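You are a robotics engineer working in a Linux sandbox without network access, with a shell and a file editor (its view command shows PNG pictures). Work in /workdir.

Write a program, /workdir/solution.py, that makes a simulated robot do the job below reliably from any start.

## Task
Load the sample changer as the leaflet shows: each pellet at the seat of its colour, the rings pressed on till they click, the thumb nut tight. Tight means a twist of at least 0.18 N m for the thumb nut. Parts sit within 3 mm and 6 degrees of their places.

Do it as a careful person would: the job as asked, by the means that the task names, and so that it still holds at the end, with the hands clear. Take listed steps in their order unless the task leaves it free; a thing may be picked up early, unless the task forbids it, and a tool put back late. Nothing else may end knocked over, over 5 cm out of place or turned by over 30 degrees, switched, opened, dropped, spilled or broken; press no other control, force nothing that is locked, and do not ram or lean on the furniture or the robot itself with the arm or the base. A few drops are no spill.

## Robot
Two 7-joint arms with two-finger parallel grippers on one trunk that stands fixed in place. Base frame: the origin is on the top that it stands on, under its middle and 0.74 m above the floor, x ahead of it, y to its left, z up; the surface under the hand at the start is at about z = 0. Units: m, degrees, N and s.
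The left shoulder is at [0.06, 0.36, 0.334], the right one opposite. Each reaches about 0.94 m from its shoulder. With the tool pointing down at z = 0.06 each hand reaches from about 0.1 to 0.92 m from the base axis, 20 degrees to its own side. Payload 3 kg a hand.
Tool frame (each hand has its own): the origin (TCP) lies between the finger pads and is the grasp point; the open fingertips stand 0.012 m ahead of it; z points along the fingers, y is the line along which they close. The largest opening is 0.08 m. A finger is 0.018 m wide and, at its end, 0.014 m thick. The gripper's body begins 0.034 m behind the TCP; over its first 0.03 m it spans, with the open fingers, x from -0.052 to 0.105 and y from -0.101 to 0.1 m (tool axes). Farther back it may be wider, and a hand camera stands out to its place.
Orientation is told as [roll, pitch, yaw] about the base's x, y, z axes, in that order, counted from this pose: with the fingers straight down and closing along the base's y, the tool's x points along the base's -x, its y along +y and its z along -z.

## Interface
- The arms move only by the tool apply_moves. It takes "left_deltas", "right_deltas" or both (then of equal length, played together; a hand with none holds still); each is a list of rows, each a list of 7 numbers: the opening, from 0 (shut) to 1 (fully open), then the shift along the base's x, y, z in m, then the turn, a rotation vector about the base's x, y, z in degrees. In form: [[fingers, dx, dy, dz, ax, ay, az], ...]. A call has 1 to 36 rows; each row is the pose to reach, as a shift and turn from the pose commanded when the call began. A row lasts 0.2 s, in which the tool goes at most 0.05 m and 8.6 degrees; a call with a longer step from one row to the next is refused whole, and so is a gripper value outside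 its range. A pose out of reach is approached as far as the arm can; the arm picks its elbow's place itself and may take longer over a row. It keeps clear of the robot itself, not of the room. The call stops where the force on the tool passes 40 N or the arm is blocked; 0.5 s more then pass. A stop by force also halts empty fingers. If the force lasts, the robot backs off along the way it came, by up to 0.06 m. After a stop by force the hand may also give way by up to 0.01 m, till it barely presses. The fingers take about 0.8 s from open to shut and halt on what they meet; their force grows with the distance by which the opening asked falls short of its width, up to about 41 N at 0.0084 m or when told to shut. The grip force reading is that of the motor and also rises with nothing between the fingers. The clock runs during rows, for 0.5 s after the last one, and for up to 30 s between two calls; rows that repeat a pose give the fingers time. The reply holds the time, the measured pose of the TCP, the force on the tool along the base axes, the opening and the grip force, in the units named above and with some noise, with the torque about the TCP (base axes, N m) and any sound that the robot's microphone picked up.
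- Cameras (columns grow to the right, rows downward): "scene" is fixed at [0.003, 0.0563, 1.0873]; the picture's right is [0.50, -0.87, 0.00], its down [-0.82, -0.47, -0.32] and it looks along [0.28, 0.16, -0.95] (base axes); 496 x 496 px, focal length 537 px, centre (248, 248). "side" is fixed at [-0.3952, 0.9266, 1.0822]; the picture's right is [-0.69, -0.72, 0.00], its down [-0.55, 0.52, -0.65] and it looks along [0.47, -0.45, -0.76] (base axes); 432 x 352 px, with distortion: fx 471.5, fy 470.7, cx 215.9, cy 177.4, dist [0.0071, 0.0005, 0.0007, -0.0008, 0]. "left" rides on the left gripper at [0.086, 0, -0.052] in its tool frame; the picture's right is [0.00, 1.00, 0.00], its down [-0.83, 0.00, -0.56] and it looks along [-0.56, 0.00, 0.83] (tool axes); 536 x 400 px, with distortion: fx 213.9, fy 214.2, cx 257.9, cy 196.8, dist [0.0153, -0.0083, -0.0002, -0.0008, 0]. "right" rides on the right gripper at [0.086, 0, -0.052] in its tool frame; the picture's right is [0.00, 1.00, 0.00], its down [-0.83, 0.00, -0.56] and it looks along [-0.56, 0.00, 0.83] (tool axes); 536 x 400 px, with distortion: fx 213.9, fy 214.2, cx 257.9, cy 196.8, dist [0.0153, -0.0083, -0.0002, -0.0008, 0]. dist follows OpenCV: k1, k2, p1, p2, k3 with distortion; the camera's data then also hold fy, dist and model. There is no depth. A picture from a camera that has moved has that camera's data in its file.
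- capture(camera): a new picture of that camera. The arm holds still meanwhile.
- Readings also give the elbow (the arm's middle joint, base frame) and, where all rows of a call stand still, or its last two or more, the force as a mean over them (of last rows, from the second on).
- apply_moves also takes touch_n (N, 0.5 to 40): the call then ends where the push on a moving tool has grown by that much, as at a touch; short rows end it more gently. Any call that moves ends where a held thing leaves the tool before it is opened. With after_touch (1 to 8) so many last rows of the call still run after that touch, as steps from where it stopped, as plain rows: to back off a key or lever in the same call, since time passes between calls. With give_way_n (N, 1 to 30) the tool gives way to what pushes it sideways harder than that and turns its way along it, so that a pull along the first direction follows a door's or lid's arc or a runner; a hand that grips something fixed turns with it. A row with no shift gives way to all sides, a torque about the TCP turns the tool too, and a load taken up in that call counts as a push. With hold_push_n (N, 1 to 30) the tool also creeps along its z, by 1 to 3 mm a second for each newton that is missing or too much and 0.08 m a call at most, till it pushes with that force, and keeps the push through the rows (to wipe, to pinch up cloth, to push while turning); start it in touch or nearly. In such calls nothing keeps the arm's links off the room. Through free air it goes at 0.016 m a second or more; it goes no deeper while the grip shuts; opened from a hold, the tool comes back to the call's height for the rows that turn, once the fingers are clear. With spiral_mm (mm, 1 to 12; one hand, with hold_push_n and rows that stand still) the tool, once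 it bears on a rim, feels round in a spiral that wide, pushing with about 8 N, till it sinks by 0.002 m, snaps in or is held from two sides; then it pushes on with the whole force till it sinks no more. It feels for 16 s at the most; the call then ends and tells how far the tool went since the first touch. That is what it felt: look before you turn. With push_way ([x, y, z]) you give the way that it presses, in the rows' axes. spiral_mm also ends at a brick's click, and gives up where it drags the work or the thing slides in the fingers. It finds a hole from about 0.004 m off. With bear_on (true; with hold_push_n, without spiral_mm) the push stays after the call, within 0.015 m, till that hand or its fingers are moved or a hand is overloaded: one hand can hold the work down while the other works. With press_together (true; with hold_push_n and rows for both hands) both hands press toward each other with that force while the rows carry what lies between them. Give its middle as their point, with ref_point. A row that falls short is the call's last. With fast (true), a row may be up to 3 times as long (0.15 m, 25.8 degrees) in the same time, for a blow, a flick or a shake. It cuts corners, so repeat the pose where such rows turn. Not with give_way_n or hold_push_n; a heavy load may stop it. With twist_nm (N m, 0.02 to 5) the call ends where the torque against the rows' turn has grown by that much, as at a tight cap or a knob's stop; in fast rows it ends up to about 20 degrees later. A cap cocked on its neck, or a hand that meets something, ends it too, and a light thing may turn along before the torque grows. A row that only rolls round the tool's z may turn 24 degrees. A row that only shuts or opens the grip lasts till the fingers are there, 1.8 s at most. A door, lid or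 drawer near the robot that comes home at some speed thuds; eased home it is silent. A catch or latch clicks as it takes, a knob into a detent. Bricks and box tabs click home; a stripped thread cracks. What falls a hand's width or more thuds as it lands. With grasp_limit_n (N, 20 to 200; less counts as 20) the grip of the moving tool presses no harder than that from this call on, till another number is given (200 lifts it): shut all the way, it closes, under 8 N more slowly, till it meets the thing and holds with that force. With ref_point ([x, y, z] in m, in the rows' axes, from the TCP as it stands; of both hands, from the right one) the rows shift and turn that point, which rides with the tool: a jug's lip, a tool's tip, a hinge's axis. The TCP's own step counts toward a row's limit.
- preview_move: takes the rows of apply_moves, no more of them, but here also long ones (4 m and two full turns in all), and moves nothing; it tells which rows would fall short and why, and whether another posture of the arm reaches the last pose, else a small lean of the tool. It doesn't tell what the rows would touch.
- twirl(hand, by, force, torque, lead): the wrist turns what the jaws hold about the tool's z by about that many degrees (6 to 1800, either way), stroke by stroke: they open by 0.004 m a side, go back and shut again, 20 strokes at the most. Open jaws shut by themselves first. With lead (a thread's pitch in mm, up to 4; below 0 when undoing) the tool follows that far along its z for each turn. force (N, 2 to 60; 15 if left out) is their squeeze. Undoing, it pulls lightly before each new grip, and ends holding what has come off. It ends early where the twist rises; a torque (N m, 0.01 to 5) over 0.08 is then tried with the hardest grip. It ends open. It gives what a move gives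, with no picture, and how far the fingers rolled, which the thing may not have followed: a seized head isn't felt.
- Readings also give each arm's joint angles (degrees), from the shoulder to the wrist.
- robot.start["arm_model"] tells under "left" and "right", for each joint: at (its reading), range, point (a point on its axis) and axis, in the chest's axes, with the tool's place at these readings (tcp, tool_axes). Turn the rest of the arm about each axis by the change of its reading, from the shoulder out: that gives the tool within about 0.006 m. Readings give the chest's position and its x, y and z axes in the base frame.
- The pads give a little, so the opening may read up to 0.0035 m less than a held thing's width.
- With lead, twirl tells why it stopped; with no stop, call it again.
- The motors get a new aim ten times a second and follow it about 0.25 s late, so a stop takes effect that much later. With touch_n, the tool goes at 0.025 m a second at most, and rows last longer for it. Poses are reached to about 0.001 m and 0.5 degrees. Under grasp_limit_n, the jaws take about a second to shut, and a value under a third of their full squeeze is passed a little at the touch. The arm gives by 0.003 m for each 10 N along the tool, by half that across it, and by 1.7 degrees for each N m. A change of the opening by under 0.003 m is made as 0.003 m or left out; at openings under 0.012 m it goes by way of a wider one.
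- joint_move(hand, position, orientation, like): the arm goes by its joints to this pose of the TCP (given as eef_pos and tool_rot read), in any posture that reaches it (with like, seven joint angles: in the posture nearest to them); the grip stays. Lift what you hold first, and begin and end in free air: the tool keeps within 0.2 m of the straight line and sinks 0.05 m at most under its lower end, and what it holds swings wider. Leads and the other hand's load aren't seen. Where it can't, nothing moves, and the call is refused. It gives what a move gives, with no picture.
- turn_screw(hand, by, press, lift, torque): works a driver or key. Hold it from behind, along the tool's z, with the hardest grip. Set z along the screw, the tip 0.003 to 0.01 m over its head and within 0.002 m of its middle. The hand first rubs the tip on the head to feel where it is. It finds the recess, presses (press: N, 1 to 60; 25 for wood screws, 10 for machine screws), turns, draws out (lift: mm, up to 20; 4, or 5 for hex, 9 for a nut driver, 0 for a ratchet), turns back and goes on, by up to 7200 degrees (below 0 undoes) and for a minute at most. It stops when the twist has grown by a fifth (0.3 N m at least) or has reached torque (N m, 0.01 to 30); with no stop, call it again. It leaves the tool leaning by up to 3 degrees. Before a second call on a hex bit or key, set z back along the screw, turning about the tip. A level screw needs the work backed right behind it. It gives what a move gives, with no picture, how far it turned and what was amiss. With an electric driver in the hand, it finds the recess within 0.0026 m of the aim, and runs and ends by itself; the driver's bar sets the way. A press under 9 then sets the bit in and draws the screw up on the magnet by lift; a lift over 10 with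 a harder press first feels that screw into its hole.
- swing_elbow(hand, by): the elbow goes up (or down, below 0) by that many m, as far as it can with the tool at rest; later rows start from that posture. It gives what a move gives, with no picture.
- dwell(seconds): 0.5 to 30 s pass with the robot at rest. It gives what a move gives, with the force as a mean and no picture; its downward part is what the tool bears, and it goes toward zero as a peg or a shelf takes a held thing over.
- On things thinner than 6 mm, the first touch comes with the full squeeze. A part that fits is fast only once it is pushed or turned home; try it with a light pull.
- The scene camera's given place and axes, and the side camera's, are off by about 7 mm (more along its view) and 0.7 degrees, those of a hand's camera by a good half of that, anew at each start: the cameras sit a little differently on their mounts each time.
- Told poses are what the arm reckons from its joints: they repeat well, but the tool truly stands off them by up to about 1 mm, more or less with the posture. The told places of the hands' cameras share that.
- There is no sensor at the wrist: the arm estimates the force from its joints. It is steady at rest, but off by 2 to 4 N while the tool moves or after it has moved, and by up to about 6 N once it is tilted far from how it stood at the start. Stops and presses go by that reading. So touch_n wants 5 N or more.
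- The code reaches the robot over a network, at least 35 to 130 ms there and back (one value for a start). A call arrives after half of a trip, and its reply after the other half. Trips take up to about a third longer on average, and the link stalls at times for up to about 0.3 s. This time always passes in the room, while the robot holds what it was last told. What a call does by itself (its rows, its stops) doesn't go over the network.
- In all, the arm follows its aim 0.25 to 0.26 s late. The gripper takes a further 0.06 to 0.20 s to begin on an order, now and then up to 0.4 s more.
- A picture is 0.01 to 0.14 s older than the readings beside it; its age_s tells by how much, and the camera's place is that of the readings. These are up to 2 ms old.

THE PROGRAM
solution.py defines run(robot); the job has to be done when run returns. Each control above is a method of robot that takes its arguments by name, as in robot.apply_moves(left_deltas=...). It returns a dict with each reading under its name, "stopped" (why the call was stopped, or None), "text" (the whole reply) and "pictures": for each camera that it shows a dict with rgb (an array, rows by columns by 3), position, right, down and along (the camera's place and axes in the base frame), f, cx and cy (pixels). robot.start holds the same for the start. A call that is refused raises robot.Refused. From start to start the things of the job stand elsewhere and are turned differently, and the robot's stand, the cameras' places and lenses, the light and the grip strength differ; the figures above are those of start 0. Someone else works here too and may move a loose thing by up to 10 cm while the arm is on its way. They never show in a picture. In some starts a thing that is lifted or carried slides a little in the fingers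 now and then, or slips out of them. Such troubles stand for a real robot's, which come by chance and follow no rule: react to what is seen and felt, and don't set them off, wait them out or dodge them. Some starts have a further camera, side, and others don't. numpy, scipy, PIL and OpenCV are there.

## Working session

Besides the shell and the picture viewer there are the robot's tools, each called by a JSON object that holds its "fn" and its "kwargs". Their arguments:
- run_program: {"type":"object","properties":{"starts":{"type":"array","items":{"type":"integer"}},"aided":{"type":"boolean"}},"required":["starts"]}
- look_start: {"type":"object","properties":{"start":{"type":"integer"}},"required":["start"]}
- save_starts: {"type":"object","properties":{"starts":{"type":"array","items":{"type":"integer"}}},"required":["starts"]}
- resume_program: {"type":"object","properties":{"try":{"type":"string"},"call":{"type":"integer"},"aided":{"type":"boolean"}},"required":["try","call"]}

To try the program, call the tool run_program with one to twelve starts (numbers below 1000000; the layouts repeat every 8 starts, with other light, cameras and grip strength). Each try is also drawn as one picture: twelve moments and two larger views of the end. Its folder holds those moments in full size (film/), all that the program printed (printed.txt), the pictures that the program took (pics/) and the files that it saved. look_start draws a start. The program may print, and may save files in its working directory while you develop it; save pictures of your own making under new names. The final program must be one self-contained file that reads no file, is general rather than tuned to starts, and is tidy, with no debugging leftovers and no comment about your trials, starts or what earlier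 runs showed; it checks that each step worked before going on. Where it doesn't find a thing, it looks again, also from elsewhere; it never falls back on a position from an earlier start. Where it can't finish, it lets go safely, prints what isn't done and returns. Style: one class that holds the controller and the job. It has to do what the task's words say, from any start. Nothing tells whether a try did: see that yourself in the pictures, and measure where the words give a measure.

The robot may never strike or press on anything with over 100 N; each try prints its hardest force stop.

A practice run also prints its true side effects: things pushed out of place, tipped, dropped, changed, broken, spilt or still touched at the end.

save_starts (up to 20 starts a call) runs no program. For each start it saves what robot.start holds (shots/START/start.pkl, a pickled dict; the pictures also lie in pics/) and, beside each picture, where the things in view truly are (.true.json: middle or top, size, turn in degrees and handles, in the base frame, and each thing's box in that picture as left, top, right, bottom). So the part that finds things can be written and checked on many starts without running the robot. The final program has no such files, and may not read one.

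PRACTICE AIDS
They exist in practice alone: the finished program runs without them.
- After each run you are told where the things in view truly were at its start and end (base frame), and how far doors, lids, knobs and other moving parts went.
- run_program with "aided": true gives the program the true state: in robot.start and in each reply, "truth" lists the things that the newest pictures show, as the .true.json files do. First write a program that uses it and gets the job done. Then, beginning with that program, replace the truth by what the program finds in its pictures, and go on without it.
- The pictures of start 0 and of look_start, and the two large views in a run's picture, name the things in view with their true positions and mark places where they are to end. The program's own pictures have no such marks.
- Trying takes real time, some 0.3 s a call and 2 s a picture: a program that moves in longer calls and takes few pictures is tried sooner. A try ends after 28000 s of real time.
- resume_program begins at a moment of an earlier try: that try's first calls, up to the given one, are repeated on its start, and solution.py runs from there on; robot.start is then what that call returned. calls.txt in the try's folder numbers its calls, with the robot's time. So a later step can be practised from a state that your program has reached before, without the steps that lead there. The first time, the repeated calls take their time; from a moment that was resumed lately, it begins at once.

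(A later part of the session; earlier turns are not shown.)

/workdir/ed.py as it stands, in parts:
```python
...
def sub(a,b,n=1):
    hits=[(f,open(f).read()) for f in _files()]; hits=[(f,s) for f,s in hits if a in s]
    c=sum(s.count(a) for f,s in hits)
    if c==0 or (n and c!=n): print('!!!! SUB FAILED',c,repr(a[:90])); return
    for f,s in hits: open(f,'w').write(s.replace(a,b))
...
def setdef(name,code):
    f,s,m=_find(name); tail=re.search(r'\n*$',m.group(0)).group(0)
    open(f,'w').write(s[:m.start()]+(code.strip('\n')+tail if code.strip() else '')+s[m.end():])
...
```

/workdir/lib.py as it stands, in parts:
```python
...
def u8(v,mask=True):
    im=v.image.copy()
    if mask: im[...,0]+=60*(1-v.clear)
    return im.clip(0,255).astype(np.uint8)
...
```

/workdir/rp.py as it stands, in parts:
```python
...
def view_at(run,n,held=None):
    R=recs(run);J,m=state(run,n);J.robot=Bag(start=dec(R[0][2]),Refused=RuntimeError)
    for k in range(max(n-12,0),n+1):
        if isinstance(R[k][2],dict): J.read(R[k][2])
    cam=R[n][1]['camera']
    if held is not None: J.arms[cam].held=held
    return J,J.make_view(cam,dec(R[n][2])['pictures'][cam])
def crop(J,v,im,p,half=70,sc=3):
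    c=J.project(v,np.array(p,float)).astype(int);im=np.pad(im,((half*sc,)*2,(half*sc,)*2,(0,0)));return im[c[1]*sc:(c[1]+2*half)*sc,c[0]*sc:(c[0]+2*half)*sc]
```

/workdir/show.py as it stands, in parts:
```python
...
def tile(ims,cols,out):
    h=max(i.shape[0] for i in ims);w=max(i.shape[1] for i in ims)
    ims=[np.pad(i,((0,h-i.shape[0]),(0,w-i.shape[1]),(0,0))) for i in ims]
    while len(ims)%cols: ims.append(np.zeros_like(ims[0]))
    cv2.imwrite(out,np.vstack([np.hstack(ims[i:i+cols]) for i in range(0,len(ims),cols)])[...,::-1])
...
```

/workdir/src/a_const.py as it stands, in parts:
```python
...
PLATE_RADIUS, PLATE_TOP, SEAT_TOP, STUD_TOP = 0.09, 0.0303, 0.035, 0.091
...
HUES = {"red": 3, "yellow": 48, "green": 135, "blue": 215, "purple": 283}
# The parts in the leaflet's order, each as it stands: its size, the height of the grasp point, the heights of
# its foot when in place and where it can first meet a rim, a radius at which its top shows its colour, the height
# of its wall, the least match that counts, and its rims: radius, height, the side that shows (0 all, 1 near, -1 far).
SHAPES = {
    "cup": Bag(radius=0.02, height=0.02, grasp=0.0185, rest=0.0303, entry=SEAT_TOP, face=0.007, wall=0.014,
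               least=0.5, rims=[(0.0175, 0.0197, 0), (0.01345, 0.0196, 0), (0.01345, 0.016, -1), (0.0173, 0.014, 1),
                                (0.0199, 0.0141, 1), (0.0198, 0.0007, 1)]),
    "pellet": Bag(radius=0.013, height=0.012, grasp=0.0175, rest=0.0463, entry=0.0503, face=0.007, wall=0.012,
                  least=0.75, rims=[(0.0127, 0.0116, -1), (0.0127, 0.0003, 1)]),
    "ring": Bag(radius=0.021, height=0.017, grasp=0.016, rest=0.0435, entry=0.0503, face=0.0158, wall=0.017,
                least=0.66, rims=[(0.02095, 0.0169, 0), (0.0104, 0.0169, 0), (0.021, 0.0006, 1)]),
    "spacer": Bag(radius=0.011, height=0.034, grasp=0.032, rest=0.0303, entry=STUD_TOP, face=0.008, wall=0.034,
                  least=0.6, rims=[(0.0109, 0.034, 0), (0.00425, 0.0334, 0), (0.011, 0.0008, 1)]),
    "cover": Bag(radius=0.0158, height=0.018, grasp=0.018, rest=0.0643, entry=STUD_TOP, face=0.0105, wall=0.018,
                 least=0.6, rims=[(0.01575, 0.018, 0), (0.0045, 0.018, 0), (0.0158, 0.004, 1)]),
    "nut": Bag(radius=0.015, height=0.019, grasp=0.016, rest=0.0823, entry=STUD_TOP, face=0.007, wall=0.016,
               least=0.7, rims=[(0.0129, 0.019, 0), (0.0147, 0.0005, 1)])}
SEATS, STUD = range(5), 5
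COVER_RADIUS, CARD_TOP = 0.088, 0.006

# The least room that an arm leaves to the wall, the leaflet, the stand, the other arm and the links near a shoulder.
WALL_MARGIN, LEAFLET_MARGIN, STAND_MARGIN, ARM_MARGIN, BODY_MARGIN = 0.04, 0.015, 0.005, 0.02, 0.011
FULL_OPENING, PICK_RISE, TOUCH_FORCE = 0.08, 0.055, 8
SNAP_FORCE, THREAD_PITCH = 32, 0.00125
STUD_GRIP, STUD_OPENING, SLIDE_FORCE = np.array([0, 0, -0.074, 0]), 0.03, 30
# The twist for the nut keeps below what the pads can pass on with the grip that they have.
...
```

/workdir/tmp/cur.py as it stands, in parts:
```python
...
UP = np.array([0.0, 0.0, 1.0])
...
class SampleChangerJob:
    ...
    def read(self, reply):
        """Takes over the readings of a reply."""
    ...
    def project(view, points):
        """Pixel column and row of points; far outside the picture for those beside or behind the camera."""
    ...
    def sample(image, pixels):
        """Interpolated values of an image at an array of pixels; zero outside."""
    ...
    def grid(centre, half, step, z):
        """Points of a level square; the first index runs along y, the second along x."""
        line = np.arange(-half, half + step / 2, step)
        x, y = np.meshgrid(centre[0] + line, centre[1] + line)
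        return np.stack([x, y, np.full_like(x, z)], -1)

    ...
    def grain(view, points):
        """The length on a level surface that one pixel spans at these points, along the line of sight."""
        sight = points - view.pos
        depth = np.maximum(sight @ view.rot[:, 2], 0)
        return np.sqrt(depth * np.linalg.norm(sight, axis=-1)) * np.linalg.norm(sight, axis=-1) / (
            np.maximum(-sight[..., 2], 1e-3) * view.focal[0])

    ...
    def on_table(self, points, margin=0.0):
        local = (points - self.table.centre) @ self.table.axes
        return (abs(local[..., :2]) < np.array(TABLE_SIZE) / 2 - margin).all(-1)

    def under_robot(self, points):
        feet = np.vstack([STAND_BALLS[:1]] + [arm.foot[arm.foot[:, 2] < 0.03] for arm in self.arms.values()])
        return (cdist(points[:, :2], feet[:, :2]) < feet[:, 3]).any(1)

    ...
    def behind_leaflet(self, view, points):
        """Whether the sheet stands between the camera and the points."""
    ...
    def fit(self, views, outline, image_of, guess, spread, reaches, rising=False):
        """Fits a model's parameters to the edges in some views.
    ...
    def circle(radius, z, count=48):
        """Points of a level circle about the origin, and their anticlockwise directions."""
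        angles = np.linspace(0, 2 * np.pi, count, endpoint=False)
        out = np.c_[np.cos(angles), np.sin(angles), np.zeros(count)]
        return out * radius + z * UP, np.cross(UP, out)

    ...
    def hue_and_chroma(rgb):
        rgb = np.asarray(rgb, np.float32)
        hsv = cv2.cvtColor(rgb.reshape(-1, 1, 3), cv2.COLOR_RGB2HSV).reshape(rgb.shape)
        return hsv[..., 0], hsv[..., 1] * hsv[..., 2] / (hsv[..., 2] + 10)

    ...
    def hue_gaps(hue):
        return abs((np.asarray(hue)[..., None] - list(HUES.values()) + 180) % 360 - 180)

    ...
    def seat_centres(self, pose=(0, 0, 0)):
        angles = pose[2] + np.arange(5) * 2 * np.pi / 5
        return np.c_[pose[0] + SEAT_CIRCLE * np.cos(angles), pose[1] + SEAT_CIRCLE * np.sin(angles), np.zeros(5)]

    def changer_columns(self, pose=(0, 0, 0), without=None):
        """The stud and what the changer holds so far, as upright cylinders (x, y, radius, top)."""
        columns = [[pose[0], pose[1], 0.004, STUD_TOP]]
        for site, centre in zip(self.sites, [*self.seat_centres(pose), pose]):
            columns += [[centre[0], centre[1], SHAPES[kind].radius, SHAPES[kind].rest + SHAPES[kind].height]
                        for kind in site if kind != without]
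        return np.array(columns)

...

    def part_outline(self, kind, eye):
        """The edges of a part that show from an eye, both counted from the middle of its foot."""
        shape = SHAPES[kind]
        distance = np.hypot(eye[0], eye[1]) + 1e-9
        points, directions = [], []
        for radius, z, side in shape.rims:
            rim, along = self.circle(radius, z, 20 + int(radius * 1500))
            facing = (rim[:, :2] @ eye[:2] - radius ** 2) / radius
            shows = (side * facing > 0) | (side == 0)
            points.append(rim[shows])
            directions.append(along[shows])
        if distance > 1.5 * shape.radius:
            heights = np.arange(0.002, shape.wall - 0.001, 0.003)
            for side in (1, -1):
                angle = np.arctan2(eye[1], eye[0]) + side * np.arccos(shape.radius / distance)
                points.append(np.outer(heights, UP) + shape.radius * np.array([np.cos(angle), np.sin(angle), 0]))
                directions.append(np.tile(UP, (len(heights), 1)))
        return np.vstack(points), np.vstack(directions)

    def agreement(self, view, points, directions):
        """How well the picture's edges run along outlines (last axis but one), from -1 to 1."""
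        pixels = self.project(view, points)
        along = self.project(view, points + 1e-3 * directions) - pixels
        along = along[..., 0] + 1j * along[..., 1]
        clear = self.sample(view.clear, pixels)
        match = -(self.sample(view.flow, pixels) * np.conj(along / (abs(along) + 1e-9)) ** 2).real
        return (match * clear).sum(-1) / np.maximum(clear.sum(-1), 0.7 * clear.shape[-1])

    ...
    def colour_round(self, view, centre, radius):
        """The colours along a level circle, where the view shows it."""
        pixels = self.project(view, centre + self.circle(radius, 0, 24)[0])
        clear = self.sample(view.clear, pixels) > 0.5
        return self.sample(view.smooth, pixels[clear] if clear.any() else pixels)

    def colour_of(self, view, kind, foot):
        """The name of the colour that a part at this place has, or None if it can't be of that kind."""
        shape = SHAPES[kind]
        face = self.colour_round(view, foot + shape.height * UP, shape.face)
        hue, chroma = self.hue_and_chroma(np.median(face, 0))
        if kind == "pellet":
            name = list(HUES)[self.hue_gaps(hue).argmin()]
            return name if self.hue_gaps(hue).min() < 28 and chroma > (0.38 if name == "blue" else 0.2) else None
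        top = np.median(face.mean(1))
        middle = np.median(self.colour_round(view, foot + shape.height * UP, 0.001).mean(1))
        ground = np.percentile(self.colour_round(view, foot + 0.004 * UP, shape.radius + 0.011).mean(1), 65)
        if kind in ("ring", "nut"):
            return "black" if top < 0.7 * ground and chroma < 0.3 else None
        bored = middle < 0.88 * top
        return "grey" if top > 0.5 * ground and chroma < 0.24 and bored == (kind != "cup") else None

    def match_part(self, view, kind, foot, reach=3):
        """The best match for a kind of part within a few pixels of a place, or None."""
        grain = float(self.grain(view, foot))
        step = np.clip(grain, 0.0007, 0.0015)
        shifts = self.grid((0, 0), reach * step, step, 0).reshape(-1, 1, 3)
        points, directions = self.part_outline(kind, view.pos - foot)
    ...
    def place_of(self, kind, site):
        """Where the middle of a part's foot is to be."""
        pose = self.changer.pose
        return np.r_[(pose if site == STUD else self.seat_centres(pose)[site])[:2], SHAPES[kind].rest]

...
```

View /workdir/tmp/a.png

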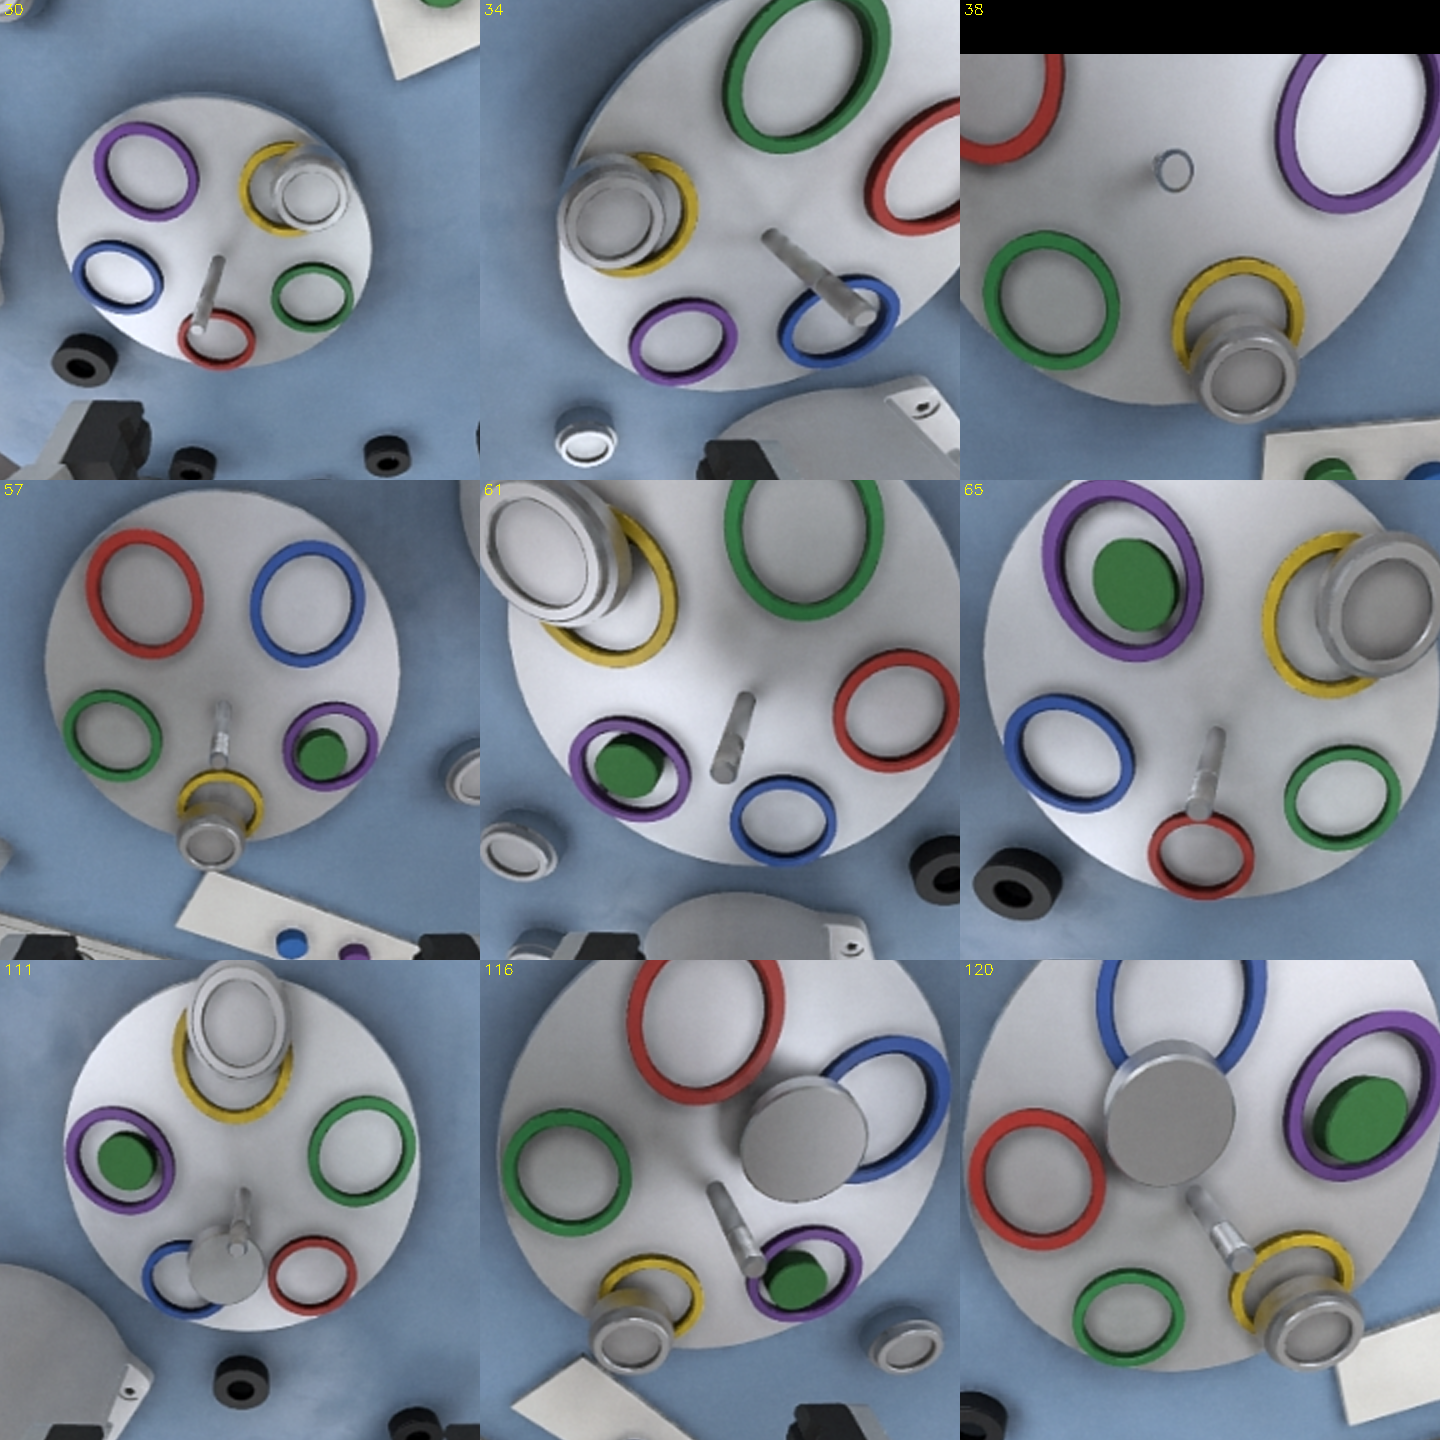

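```bash
cd /workdir; cat > e10.py <<'E'
from ed import *
import re
p='src/a_const.py'; s=open(p).read()
a=s.index("# The parts in the leaflet's order"); b=s.index("SEATS, STUD = ")
s=s[:a]+'''# The parts in the leaflet's order, each as it stands: its size, the height of the grasp point, the heights of
# its foot when in place and where it can first meet a rim, a radius at which its top shows its colour, the height
# of its wall, the least match that counts, and the rims that show from above and from below: radius, height,
# and the side that shows (0 all, 1 near, -1 far).
SHAPES = {
    "cup": Bag(radius=0.02, height=0.02, grasp=0.0185, rest=0.0303, entry=SEAT_TOP, face=0.007, wall=0.014,
               least=0.5, rims=[(0.0175, 0.0197, 0), (0.01345, 0.0196, 0), (0.01345, 0.016, -1), (0.0173, 0.014, 1),
                                (0.0199, 0.0141, 1), (0.0198, 0.0007, 1)],
               under=[(0.0198, 0.0003, 0), (0.0199, 0.0138, 1), (0.0175, 0.0195, 1)]),
    "pellet": Bag(radius=0.013, height=0.012, grasp=0.0175, rest=0.0463, entry=0.0503, face=0.007, wall=0.012,
                  least=0.75, rims=[(0.0127, 0.0116, -1), (0.0127, 0.0003, 1)],
                  under=[(0.0127, 0.0004, -1), (0.0127, 0.0117, 1)]),
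    "ring": Bag(radius=0.021, height=0.017, grasp=0.016, rest=0.0435, entry=0.0503, face=0.0158, wall=0.017,
                least=0.66, rims=[(0.02095, 0.0169, 0), (0.0104, 0.0169, 0), (0.021, 0.0006, 1)],
                under=[(0.021, 0.0002, 0), (0.0185, 0.0002, 0), (0.0104, 0.016, 0), (0.021, 0.0164, 1)]),
    "spacer": Bag(radius=0.011, height=0.034, grasp=0.032, rest=0.0303, entry=STUD_TOP, face=0.008, wall=0.034,
                  least=0.6, rims=[(0.0109, 0.034, 0), (0.00425, 0.0334, 0), (0.011, 0.0008, 1)],
                  under=[(0.0109, 0, 0), (0.00425, 0.0006, 0), (0.011, 0.0332, 1)]),
    "cover": Bag(radius=0.0158, height=0.018, grasp=0.018, rest=0.0643, entry=STUD_TOP, face=0.0105, wall=0.018,
                 least=0.6, rims=[(0.01575, 0.018, 0), (0.0045, 0.018, 0), (0.0158, 0.004, 1)],
                 under=[(0.0045, 0, 0), (0.088, 0, 0)]),
    "nut": Bag(radius=0.015, height=0.019, grasp=0.016, rest=0.0823, entry=STUD_TOP, face=0.007, wall=0.016,
               least=0.7, rims=[(0.0129, 0.019, 0), (0.0147, 0.0005, 1)],
               under=[(0.0147, 0.0003, 0), (0.0147, 0.016, 1)])}
'''+s[b:]
open(p,'w').write(s)
sub("for radius, z, side in shape.rims:","for radius, z, side in shape.rims if eye[2] > shape.height / 2 else shape.under:")
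setdef('agreement','''
    def agreement(self, view, points, directions, shifts=0):
        """How well the picture's edges run along outlines (last axis but one), from -1 to 1; shifts are in pixels."""
        pixels = self.project(view, points)
        along = self.project(view, points + 1e-3 * directions) - pixels
        along = along[..., 0] + 1j * along[..., 1]
        clear = self.sample(view.clear, pixels + shifts)
        match = -(self.sample(view.flow, pixels + shifts) * np.conj(along / (abs(along) + 1e-9)) ** 2).real
        return (match * clear).sum(-1) / np.maximum(clear.sum(-1), 0.7 * clear.shape[-1])
''')
setdef('colour_of','''
    def colour_of(self, view, kind, foot):
        """The name of the colour that a part at this place has, or None if it can't be of that kind."""
        shape = SHAPES[kind]
        face = self.colour_round(view, foot + shape.height * UP, shape.face)
        middle = self.colour_round(view, foot + shape.height * UP, 0.001)
        bored = np.median(middle.mean(1)) < 0.88 * np.median(face.mean(1))
        name = self.colour_name(kind, face, self.colour_round(view, foot + 0.004 * UP, shape.radius + 0.011))
        return None if name == "grey" and bored == (kind == "cup") else name

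    def colour_name(self, kind, face, ground):
        """The name of the colour that some pixels have before a ground, or None if that kind doesn't come in it."""
        hue, chroma = self.hue_and_chroma(np.median(face, 0))
        if kind == "pellet":
            name = list(HUES)[self.hue_gaps(hue).argmin()]
            return name if self.hue_gaps(hue).min() < 28 and chroma > (0.38 if name == "blue" else 0.2) else None
        brightness = np.median(face.mean(1)) / (np.percentile(ground.mean(1), 65) + 1e-9)
        if kind in ("ring", "nut"):
            return "black" if brightness < 0.7 and chroma < 0.3 else None
        return "grey" if brightness > 0.5 and chroma < 0.24 else None
''')
open('src/d_stray.py','w').write('''
    # ---------------------------------------------------------------- parts that have gone astray

    def unexplained(self, view):
        """A view in which the edges of all known things count as hidden."""
        clear, pose = view.clear.copy(), self.changer.pose
        centre = np.r_[pose[:2], 0]
        rims = [centre + self.circle(PLATE_RADIUS, PLATE_TOP, 600)[0]]
        rims += [seat + self.circle(radius, z, 200)[0] for seat in self.seat_centres(pose)
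                 for radius in (SEAT_INNER, SEAT_OUTER) for z in (PLATE_TOP, SEAT_TOP)]
        if "cover" in self.sites[STUD]:
            rims = [centre + self.circle(COVER_RADIUS, SHAPES["cover"].rest + 0.002, 600)[0]]
        rims += [centre + self.circle(0.003, z, 12)[0] for z in np.arange(PLATE_TOP, STUD_TOP, 0.001)]
        for site, kinds in enumerate(self.sites):
            for kind in kinds if site == STUD or "cover" not in self.sites[STUD] else []:
                foot = self.place_of(kind, site)
                rims.append(foot + self.part_outline(kind, view.pos - foot, 5)[0])
        for col, row in self.project(view, np.vstack(rims)).round().astype(int):
            cv2.circle(clear, (int(col), int(row)), 2, 0, -1)
        for part in self.parts:
            shape = SHAPES[part.kind]
            hull = np.vstack([part.foot + self.circle(shape.radius + 0.002 + part.error / 2, z)[0]
                              for z in (0, shape.height)])
            cv2.fillConvexPoly(clear, cv2.convexHull(self.project(view, hull).astype(np.int32)), 0)
        return Bag(**vars(view) | {"clear": clear})

    def odd_spots(self, view):
        """The pixels round which edges run all ways, as they do round a part, the plainest first."""
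        field = view.flow * abs(view.flow) * view.clear
        layers = cv2.GaussianBlur(np.dstack([abs(field), field.real, field.imag]), (0, 0), 13)
        energy = layers[..., 0] - np.hypot(layers[..., 1], layers[..., 2])
        pixels = np.argwhere((energy == maximum_filter(energy, 25)) & (energy > 0.01))[:, ::-1].astype(float)
        if not len(pixels):
            return pixels
        pixels = pixels[np.argsort(-self.sample(energy, pixels))]
        points = self.at_height(view, pixels, 0.02)
        good = self.on_table(points) & ~self.behind_leaflet(view, points) & ~self.under_robot(points)
        return pixels[good & (self.grain(view, points) < 0.004)][:6]

    def at_height(self, view, pixels, z):
        rays = self.rays(view, pixels)
        return view.pos + rays * (view.pos[2] - z) / np.maximum(-rays[:, 2:], 1e-3)

    def lying_outline(self, view, kind, lie):
        """The edges that show of a part, counted from its middle; a lie is that middle and a rotation vector."""
        half = SHAPES[kind].height / 2 * UP
        eye = (view.pos - lie[:3]) @ Rotation.from_rotvec(lie[3:]).as_matrix()
        points, directions = self.part_outline(kind, eye + half)
        return points - half, directions

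    def lie_score(self, view, kind, lie, shifts=0):
        turn = Rotation.from_rotvec(lie[3:]).as_matrix()
        points, directions = self.lying_outline(view, kind, lie)
        return self.agreement(view, lie[:3] + points @ turn.T, directions @ turn.T, shifts)

    def fit_lie(self, views, kind, lie):
        """How a part lies, by its edges in some views, and the share of its outline that fits."""
        def image_of(view, lie, points):
            return self.project(view, lie[:3] + Rotation.from_rotvec(lie[3:]).apply(points))

        return self.fit(views, lambda view, lie: self.lying_outline(view, kind, lie), image_of, lie,
                        [0.003] * 3 + [0.15] * 3, (4, 3, 2, 1.5))[:2]

    @staticmethod
    def middle_height(kind, tilt):
        """How far a part's middle is above its lowest point."""
        return SHAPES[kind].radius * np.sin(tilt) + SHAPES[kind].height / 2 * abs(np.cos(tilt))

    def lies_at(self, view, kind, pixel):
        """The likeliest few ways in which a part may lie near a pixel, on the table or on the changer."""
        soft = cv2.GaussianBlur(np.dstack([view.flow.real, view.flow.imag]), (0, 0), 1.2)
        soft = Bag(**vars(view) | {"flow": soft.view(np.complex64)[..., 0]})
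        shifts = self.grid((0, 0), 18, 1.5, 0).reshape(-1, 1, 3)[..., :2]
        tops = self.changer_columns()[1:, 3]
        found = []
        for base in np.r_[0, np.arange(PLATE_TOP, tops.max(initial=PLATE_TOP) + 0.01, 0.017)]:
            for tilt in np.radians(np.arange(0, 181, 18 if base else 90)):
                height = base + self.middle_height(kind, tilt)
                middle = self.at_height(view, pixel, height)[0]
                if base and np.linalg.norm(middle[:2] - self.changer.pose[:2]) > PLATE_RADIUS + 0.015:
                    continue
                for turn in tilt * self.circle(1, 0, 1 + round((17 if base else 35) * np.sin(tilt)))[0]:
                    scores = self.lie_score(soft, kind, np.r_[middle, turn], shifts)
                    found.append((scores.max(), shifts[scores.argmax(), 0], height, turn))
        found.sort(key=lambda each: -each[0])
        lies = [np.r_[self.at_height(view, pixel + shift, height)[0], turn] for _, shift, height, turn in found[:12]]
        return lies
''')
sub('''    def part_outline(self, kind, eye):''','''    def part_outline(self, kind, eye, density=1):''')
sub("self.circle(radius, z, 20 + int(radius * 1500))","self.circle(radius, z, density * (20 + int(radius * 1500)))")
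sub("np.arange(0.002, shape.wall - 0.001, 0.003)","np.arange(0.002, shape.wall - 0.001, 0.003 / density)")
E
python e10.py; cat build.py; cat ed.py | head -30; cat lib.py | head -30
```

```text
import sys,os
ORDER=['a_head','a_const','a_init','b_kin','c_view','d_find','e_plan','f_move','g_job']
def source(): return ''.join(open(f'/workdir/src/{n}.py').read() for n in ORDER if os.path.exists(f'/workdir/src/{n}.py'))
if __name__=='__main__':
    s=source()
    if sys.argv[1:2]==['dev']:
        s+='\nRESUME=%r\n'%(os.path.abspath(sys.argv[2]) if len(sys.argv)>2 else None)+open('/workdir/devtail.py').read()
        for f in sys.argv[3:]: s+=open(f).read()
    compile(s,'solution.py','exec')
    open('/workdir/solution.py','w').write(s)
import glob,re
def _files(): return sorted(glob.glob('/workdir/src/*.py'))
def sub(a,b,n=1):
    hits=[(f,open(f).read()) for f in _files()]; hits=[(f,s) for f,s in hits if a in s]
    c=sum(s.count(a) for f,s in hits)
    if c==0 or (n and c!=n): print('!!!! SUB FAILED',c,repr(a[:90])); return
    for f,s in hits: open(f,'w').write(s.replace(a,b))
def _find(name):
    for f in _files():
        s=open(f).read(); m=re.search(r'^(    @staticmethod\n)?    def %s\(.*?(?=^    (?:@|def |# ---)|^def |\Z)'%name,s,re.S|re.M)
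        if m: return f,s,m
    raise KeyError(name)
def setdef(name,code):
    f,s,m=_find(name); tail=re.search(r'\n*$',m.group(0)).group(0)
    open(f,'w').write(s[:m.start()]+(code.strip('\n')+tail if code.strip() else '')+s[m.end():])
def after(name,code):
    f,s,m=_find(name); body=m.group(0); tail=re.search(r'\n*$',body).group(0)
    open(f,'w').write(s[:m.start()]+body.rstrip('\n')+'\n\n'+code.strip('\n')+tail+s[m.end():])
if __name__=='__main__':
    import sys
    for n in sys.argv[1:]: print(_find(n)[2].group(0),end='')
import sys;sys.path.insert(0,'/workdir')
import build,pickle,time,json,glob
open('/workdir/tmp/cur.py','w').write(build.source())
exec(compile(build.source(),'/workdir/tmp/cur.py','exec'))
from show import tile,up,lab
from mont import load
from truth import truth
np.set_printoptions(suppress=True,linewidth=200,precision=4)
RUNS=[48,1,2,3,12,29,14,15]
def job(i):
    return SampleChangerJob(Bag(start=load(i),Refused=RuntimeError))
def start_views(J): return [J.make_view(n,p) for n,p in J.robot.start['pictures'].items()]
def log_views(J,run):
    out=[]
    for l in pickle.load(open(f'/workdir/runs/{run}/log.pkl','rb')):
        J.read(l['state']);v=J.make_view(l['cam'],l['pic']);v.tag=l['tag'];out.append(v)
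    return out
def u8(v,mask=True):
    im=v.image.copy()
    if mask: im[...,0]+=60*(1-v.clear)
    return im.clip(0,255).astype(np.uint8)
def line(J,v,im,P,col,sc=1,closed=False):
    P=np.array(P,float)
    uv=J.project(v,P)
    for a,b in zip(uv[:-1],uv[1:]):
        if min(a.min(),b.min())>-50 and abs(a-b).max()<150: cv2.line(im,tuple(int(x) for x in((a+.5)*sc-.5)*16),tuple(int(x) for x in((b+.5)*sc-.5)*16),col,1,cv2.LINE_AA,4)
def poly(P,n=30):
    P=np.array(P,float);return np.vstack([np.linspace(a,b,n) for a,b in zip(P,np.roll(P,-1,0))])
def draw_room(J,v,im):
    T=J.table;a,b=np.array(TABLE_SIZE)/2
```

```bash
cd /workdir; sed -i "s/'d_find',/'d_find','d_stray',/" build.py; cat > t30.py <<'E'
from rp import *
CASES=[('025_start104','cup','grey',(44,48,53),(.427,.662,.02)),('025_start104','ring','black',(90,94,99),(.329,.065,.008)),
('025_start104','pellet','red',(120,124,129),(.187,.785,.006)),('025_start104','spacer','grey',(150,154,159),(.464,-.204,.01)),
('026_start104','cup','grey',(30,34,38),(.307,.274,.046)),('026_start104','pellet','green',(57,61,65),(.236,.307,.036)),('026_start104','cup','grey',(111,116,120),(.203,.248,.044))]
def case(c):
    run,kind,col,ns,true=c
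    vs=[view_at(run,n) for n in ns]; J=vs[0][0]
    return J,[v for _,v in vs]
if __name__=='__main__':
    ims=[]
    for c in CASES:
        J,vs=case(c); kind,true=c[1],np.array(c[4])
        for k,v in enumerate(vs):
            u=J.unexplained(v); sp=J.odd_spots(u); d=np.linalg.norm(sp-J.project(v,true),axis=1)
            t=time.time(); lies=J.lies_at(u,kind,sp[d.argmin()]); t=time.time()-t
            fits=[J.fit_lie([v],kind,l) for l in lies]; sc=[J.lie_score(u,kind,f[0]) for f in fits]; b=np.argmax(sc); l=fits[b][0]
            print(kind,c[3][k],'spot',d.argmin(),'/',len(sp),'px%.0f'%d.min(),'t%.1f'%t,'rank',b,'sc%.2f sup%.2f'%(sc[b],fits[b][1]),np.round((l[:3]-true)*1e3),np.round(Rotation.from_rotvec(l[3:]).apply(UP),2))
            if k==1:
                im=u8(u)
                for p in sp: cv2.circle(im,tuple(p.astype(int)),6,(255,255,0),1)
                ims.append(im)
    tile(ims[1:],3,'tmp/a.png')
E
rm -f tmp/a.png; python t30.py
```

```text
cup 44 spot 4 / 6 px18 t0.1 rank 1 sc0.49 sup0.27 [ 1. -3.  1.] [0.82 0.57 0.  ]
cup 48 spot 0 / 6 px8 t0.1 rank 2 sc0.53 sup0.62 [-1. -1. -0.] [ 0.76  0.64 -0.1 ]
cup 53 spot 0 / 6 px5 t0.1 rank 0 sc0.61 sup0.59 [ 4. -4. -1.] [ 0.78  0.63 -0.03]
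ring 90 spot 1 / 6 px8 t0.1 rank 0 sc0.89 sup0.72 [-0.  0.  0.] [ 0.01  0.01 -1.  ]
ring 94 spot 1 / 6 px13 t0.1 rank 1 sc0.95 sup0.79 [-0.  0.  1.] [-0.01  0.01 -1.  ]
ring 99 spot 0 / 6 px7 t0.1 rank 0 sc0.94 sup0.76 [-0.  0.  0.] [ 0.01 -0.01 -1.  ]
pellet 120 spot 0 / 6 px8 t0.0 rank 0 sc0.98 sup1.00 [ 0.  1. -0.] [0.04 0.04 1.  ]
pellet 124 spot 1 / 6 px7 t0.0 rank 0 sc0.98 sup1.00 [0. 1. 0.] [-0.02  0.   -1.  ]
pellet 129 spot 0 / 6 px10 t0.0 rank 1 sc0.98 sup1.00 [0. 0. 0.] [-0.01  0.01  1.  ]
spacer 150 spot 0 / 6 px14 t0.1 rank 8 sc0.79 sup0.93 [0. 1. 0.] [-0.84 -0.54 -0.04]
spacer 154 spot 3 / 6 px20 t0.1 rank 1 sc0.87 sup0.97 [-0.  0.  2.] [ 0.83  0.56 -0.05]
spacer 159 spot 0 / 6 px18 t0.1 rank 2 sc0.87 sup0.90 [-1.  0.  2.] [0.82 0.57 0.06]
cup 30 spot 0 / 6 px12 t0.4 rank 7 sc0.63 sup0.37 [ 15.  -3. -26.] [ 1.    0.03 -0.04]
cup 34 spot 1 / 6 px13 t0.4 rank 0 sc0.58 sup0.36 [ 5. -4.  4.] [-0.51 -0.2  -0.84]
cup 38 spot 3 / 6 px15 t0.4 rank 10 sc0.72 sup0.50 [ 0. -0.  4.] [-0.53 -0.22  0.82]
pellet 57 spot 1 / 6 px6 t0.1 rank 2 sc0.84 sup0.73 [  8.  11. -22.] [-0.54 -0.83  0.16]
pellet 61 spot 2 / 6 px14 t0.2 rank 1 sc0.83 sup0.91 [-0.  0. -0.] [ 0.01 -0.03  1.  ]
pellet 65 spot 0 / 6 px15 t0.1 rank 2 sc0.92 sup0.92 [-0.  0.  4.] [-0.3   0.11 -0.95]
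cup 111 spot 5 / 6 px19 t0.4 rank 0 sc0.52 sup0.29 [ 10.  -6. -24.] [ 0.35 -0.94 -0.01]
cup 116 spot 1 / 6 px33 t0.4 rank 0 sc0.43 sup0.39 [  2.  -2. -34.] [ 0.04 -0.03 -1.  ]
cup 120 spot 3 / 6 px45 t0.4 rank 7 sc0.44 sup0.24 [ -5. -42.   2.] [ 0.01 -0.33 -0.95]
```

View /workdir/tmp/a.png

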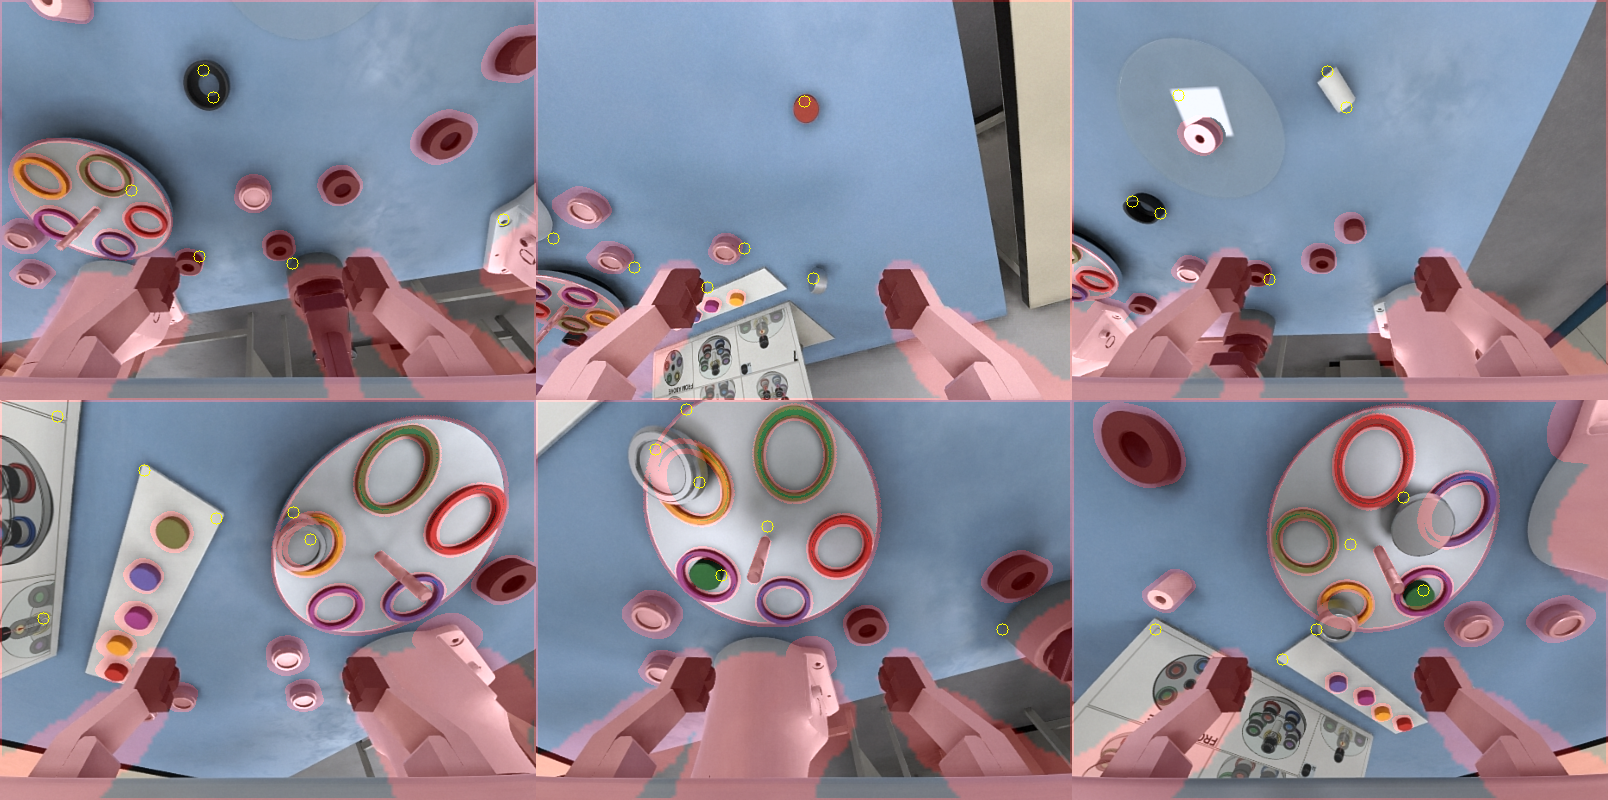

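```bash
cd /workdir; cat > e11.py <<'E'
from ed import *
sub('''        return Bag(**vars(view) | {"clear": clear})

    def odd''','''        soft = cv2.GaussianBlur(np.dstack([view.flow.real, view.flow.imag]), (0, 0), 1.2).view(np.complex64)[..., 0]
        return Bag(**vars(view) | {"clear": clear, "soft": Bag(**vars(view) | {"clear": clear, "flow": soft})})

    def odd''')
setdef('odd_spots','''
    def odd_spots(self, view):
        """Places round which a view's edges run all ways, as they do round a part, the plainest first."""
        field = view.flow * abs(view.flow) * view.clear
        points = self.grid(view.pos, 0.5, 0.004, 0.03)
        layers = cv2.GaussianBlur(np.dstack([abs(field), field.real, field.imag]), (0, 0), 2.5)
        layers = self.sample(layers, self.project(view, points))
        layers[~self.on_table(points) | self.behind_leaflet(view, points)] = 0
        layers = cv2.GaussianBlur(cv2.blur(layers, (11, 11)), (0, 0), 2)
        grain = self.grain(view, points)
        energy = (layers[..., 0] - np.hypot(layers[..., 1], layers[..., 2])) / np.maximum(grain, 0.0008) * 0.001
        energy[(grain > 0.0035) | self.under_robot(points.reshape(-1, 3)).reshape(grain.shape)] = 0
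        spots = []
        while len(spots) < 12 and energy.max() > 0.008:
            spots.append(points.reshape(-1, 3)[energy.argmax()])
            energy[np.linalg.norm(points - spots[-1], axis=2) < 0.026] = 0
        return spots
''')
setdef('at_height','''
    @staticmethod
    def at_height(view, point, z):
        """The place at another height that a view shows in line with a point."""
        return view.pos + (point - view.pos) * (view.pos[2] - z) / (view.pos[2] - point[2])
''')
setdef('lies_at','''
    def lies_at(self, view, kind, spot):
        """The best few matches for a part that lies near a spot, on the table or on the changer, with their lies."""
        half = np.clip(0.02 / self.grain(view, spot), 9, 27)
        shifts = self.grid((0, 0), half, 1.5, 0).reshape(-1, 1, 3)[..., :2]
        highest = self.changer_columns()[1:, 3].max(initial=PLATE_TOP)
        found = []
        for base in np.r_[0, np.arange(PLATE_TOP, highest + 0.01, 0.017)]:
            for tilt in np.radians(np.arange(0, 181, 18 if base else 90)):
                middle = self.at_height(view, spot, base + self.middle_height(kind, tilt))
                if base and np.linalg.norm(middle[:2] - self.changer.pose[:2]) > PLATE_RADIUS + 0.015:
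                    continue
                for turn in tilt * self.circle(1, 0, 1 + round((17 if base else 35) * np.sin(tilt)))[0]:
                    scores = self.lie_score(view.soft, kind, np.r_[middle, turn], shifts)
                    found.append((scores.max(), shifts[scores.argmax(), 0], middle, turn))
        found.sort(key=lambda each: -each[0])
        return [(score, np.r_[self.at_height(view, view.pos + self.rays(view, self.project(view, middle) + shift)[0],
                                             middle[2]), turn]) for score, shift, middle, turn in found[:6]]

    def has_colour(self, view, lost, lie):
        """Whether what a view shows where a part would lie has that part's colour."""
        points = Rotation.from_rotvec(lie[3:]).apply(self.lying_outline(view, lost.kind, lie)[0])
        face, ground = (self.sample(view.smooth, self.project(view, lie[:3] + share * points)) for share in (0.75, 1.8))
        name = self.colour_name(lost.kind, face, ground)
        return name is not None and (lost.kind != "pellet" or name == lost.colour)

    def find_stray(self, views, lost):
        """The best match for a lost part in some views: how it lies, its axis and the match in each view; or None."""
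        kind, views = lost.kind, [self.unexplained(view) for view in views]
        guesses = [(score, view, lie) for view in views for spot in self.odd_spots(view)
                   for score, lie in self.lies_at(view, kind, spot) if self.has_colour(view, lost, lie)]
        strays = []
        for _, view, lie in sorted(guesses, key=lambda guess: -guess[0])[:30]:
            rises = np.arange(-0.012, 0.0201, 0.002) if len(views) > 1 and lie[2] > PLATE_TOP else [0]
            lies = [np.r_[self.at_height(view, lie[:3], lie[2] + rise), lie[3:]] for rise in rises]
            strays.append(self.settle_on(views, kind, max(lies, key=lambda lie: sum(
                self.lie_score(each.soft, kind, lie) for each in views))))
        if not strays:
            return None
        best = max(strays, key=lambda stray: stray.score)
        over = (Rotation.from_rotvec(best.lie[3:]) * Rotation.from_rotvec([np.pi, 0, 0])).as_rotvec()
        return max(best, self.settle_on(views, kind, np.r_[best.lie[:3], over]), key=lambda stray: stray.score)

    def settle_on(self, views, kind, lie):
        """A stray part as it fits some views best near a lie."""
        def image_of(view, lie, points):
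            return self.project(view, lie[:3] + Rotation.from_rotvec(lie[3:]).apply(points))

        lie = self.fit(views, lambda view, lie: self.lying_outline(view, kind, lie), image_of, lie,
                       [0.003] * 3 + [0.15] * 3, (4, 3, 2, 1.5))[0]
        scores = sorted(self.lie_score(view, kind, lie) for view in views)
        return Bag(kind=kind, lie=lie, axis=Rotation.from_rotvec(lie[3:]).apply(UP),
                   score=(np.mean(scores[-2:]) + np.mean(scores)) / 2)
''')
setdef('fit_lie','')
E
python e11.py; cat > t31.py <<'E'
from t30 import *
def draw(J,v,s,im,sc):
    P=s.lie[:3]+Rotation.from_rotvec(s.lie[3:]).apply(J.lying_outline(v,s.kind,s.lie)[0])
    for p in J.project(v,P): cv2.circle(im,tuple(((p+.5)*sc-.5).round().astype(int)),1,(255,255,0),-1)
if __name__=='__main__':
  for c in CASES:
    J,vs=case(c); kind,true=c[1],np.array(c[4]); lost=Bag(kind=kind,colour=c[2])
    for sel in ([0,1,2],[0,1],[0],[1],[2]):
        t=time.time(); s=J.find_stray([vs[k] for k in sel],lost); t=time.time()-t
        print(kind,c[3][0],sel,'t%.0f'%t,s and ('sc%.2f'%s.score,np.round((s.lie[:3]-true)*1e3),np.round(s.axis,2)))
E
python t31.py | tr -d "'()" | sed 's/array//g'
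```

```text
cup 44 [0, 1, 2] t5 sc0.51, [ 0.,  0., -0.], [0.76, 0.65, 0.  ]
cup 44 [0, 1] t3 sc0.50, [-0., -2., -1.], [ 0.76,  0.64, -0.1 ]
cup 44 [0] t2 sc0.61, [ 62., -94.,   0.], [ 0.12,  0.99, -0.06]
cup 44 [1] t1 sc0.66, [  54., -109.,    0.], [-0.98, -0.16, -0.07]
cup 44 [2] t2 sc0.61, [ 4., -4., -1.], [ 0.78,  0.62, -0.03]
ring 90 [0, 1, 2] t4 sc0.93, [-0.,  0.,  0.], [ 0.01,  0.01, -1.  ]
ring 90 [0, 1] t3 sc0.92, [-0.,  0.,  0.], [-0.  ,  0.01, -1.  ]
ring 90 [0] t1 sc0.90, [ 1.,  1., -0.], [-0.05, -0.02, -1.  ]
ring 90 [1] t1 sc0.95, [-0.,  0.,  1.], [-0.01,  0.01, -1.  ]
ring 90 [2] t1 sc0.94, [-0.,  0.,  0.], [ 0.01, -0.01, -1.  ]
pellet 120 [0, 1, 2] t2 sc0.98, [ 0.,  0., -0.], [ 0.01, -0.  ,  1.  ]
pellet 120 [0, 1] t1 sc0.98, [ 0.,  0., -0.], [-0.03, -0.01, -1.  ]
pellet 120 [0] t1 sc0.98, [ 0.,  1., -1.], [0.04, 0.05, 1.  ]
pellet 120 [1] t1 sc0.98, [-0.,  1.,  1.], [-0.02,  0.  ,  1.  ]
pellet 120 [2] t1 sc0.98, [0., 0., 0.], [-0.01,  0.01,  1.  ]
spacer 150 [0, 1, 2] t3 sc0.83, [-0.,  1.,  1.], [0.83, 0.56, 0.01]
spacer 150 [0, 1] t2 sc0.81, [-0.,  1.,  1.], [-0.83, -0.55,  0.  ]
spacer 150 [0] t1 sc0.79, [0., 1., 1.], [0.84, 0.55, 0.04]
spacer 150 [1] t1 sc0.88, [-0.,  0.,  3.], [-0.83, -0.56,  0.05]
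spacer 150 [2] t1 sc0.87, [-1.,  0.,  3.], [-0.82, -0.57, -0.06]
cup 30 [0, 1, 2] t14 sc0.54, [-21., -66., -13.], [-0.23, -0.13, -0.97]
cup 30 [0, 1] t9 sc0.62, [-20., -66., -13.], [-0.22, -0.13, -0.97]
cup 30 [0] t4 sc0.59, [-58.,  44.,   5.], [-0.56, -0.28, -0.78]
cup 30 [1] t5 sc0.66, [-15., -64.,   1.], [-0.22, -0.12, -0.97]
cup 30 [2] t6 sc0.69, [ 17.,   7., -25.], [ 0.88,  0.47, -0.04]
pellet 57 [0, 1, 2] t8 sc0.86, [-0.,  0.,  0.], [ 0.02, -0.  ,  1.  ]
pellet 57 [0, 1] t5 sc0.79, [-0.,  0., -0.], [ 0.  , -0.02,  1.  ]
pellet 57 [0] t2 sc0.77, [  7.,  11., -23.], [ 0.62,  0.79, -0.04]
pellet 57 [1] t3 sc0.83, [ -8.,  19., -23.], [ 0.6 , -0.8 ,  0.04]
pellet 57 [2] t3 sc0.93, [-0.,  0.,  4.], [-0.3 ,  0.11, -0.95]
cup 111 [0, 1, 2] t19 sc0.68, [-0., -0., -0.], [-0.23,  0.15, -0.96]
cup 111 [0, 1] t11 sc0.68, [104.,  26.,   0.], [-0.12, -0.04,  0.99]
cup 111 [0] t5 sc0.87, [105.,  29., -34.], [-0.02, -0.01, -1.  ]
cup 111 [1] t6 sc0.81, [-0., -1.,  1.], [-0.23,  0.13, -0.96]
cup 111 [2] t7 sc0.76, [ 1., -0.,  2.], [ 0.25,  0.15, -0.96]
```

```bash
cd /workdir; cat > t32.py <<'E'
from t31 import *
ims=[]
c=CASES[4];J,vs=case(c); us=[J.unexplained(v) for v in vs]; true=np.array(c[4])
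a=J.settle_on(us,'cup',np.r_[true,0.05,-.1,0]); b=J.find_stray(vs,Bag(kind='cup',colour='grey'))
for s in (a,b):
    print(s.score,[round(J.lie_score(u,'cup',s.lie),2) for u in us],s.lie,s.axis)
    for u in us:
        im=up(u8(u),4).copy(); draw(J,u,s,im,4); ims.append(crop(J,u,im,s.lie[:3],50,4))
tile(ims,3,'tmp/a.png')
E
rm -f tmp/a.png; python t32.py
```

```text
0.5114741372575133 [np.float64(0.38), np.float64(0.41), np.float64(0.67)] [ 0.3068  0.2737  0.0454 -0.0197 -0.0538 -0.0653] [-0.0531  0.0214  0.9984]
0.5433242480036131 [np.float64(0.45), np.float64(0.81), np.float64(0.13)] [ 0.2865  0.2081  0.0328  1.4392 -2.4927 -0.0025] [-0.2262 -0.1287 -0.9655]
```

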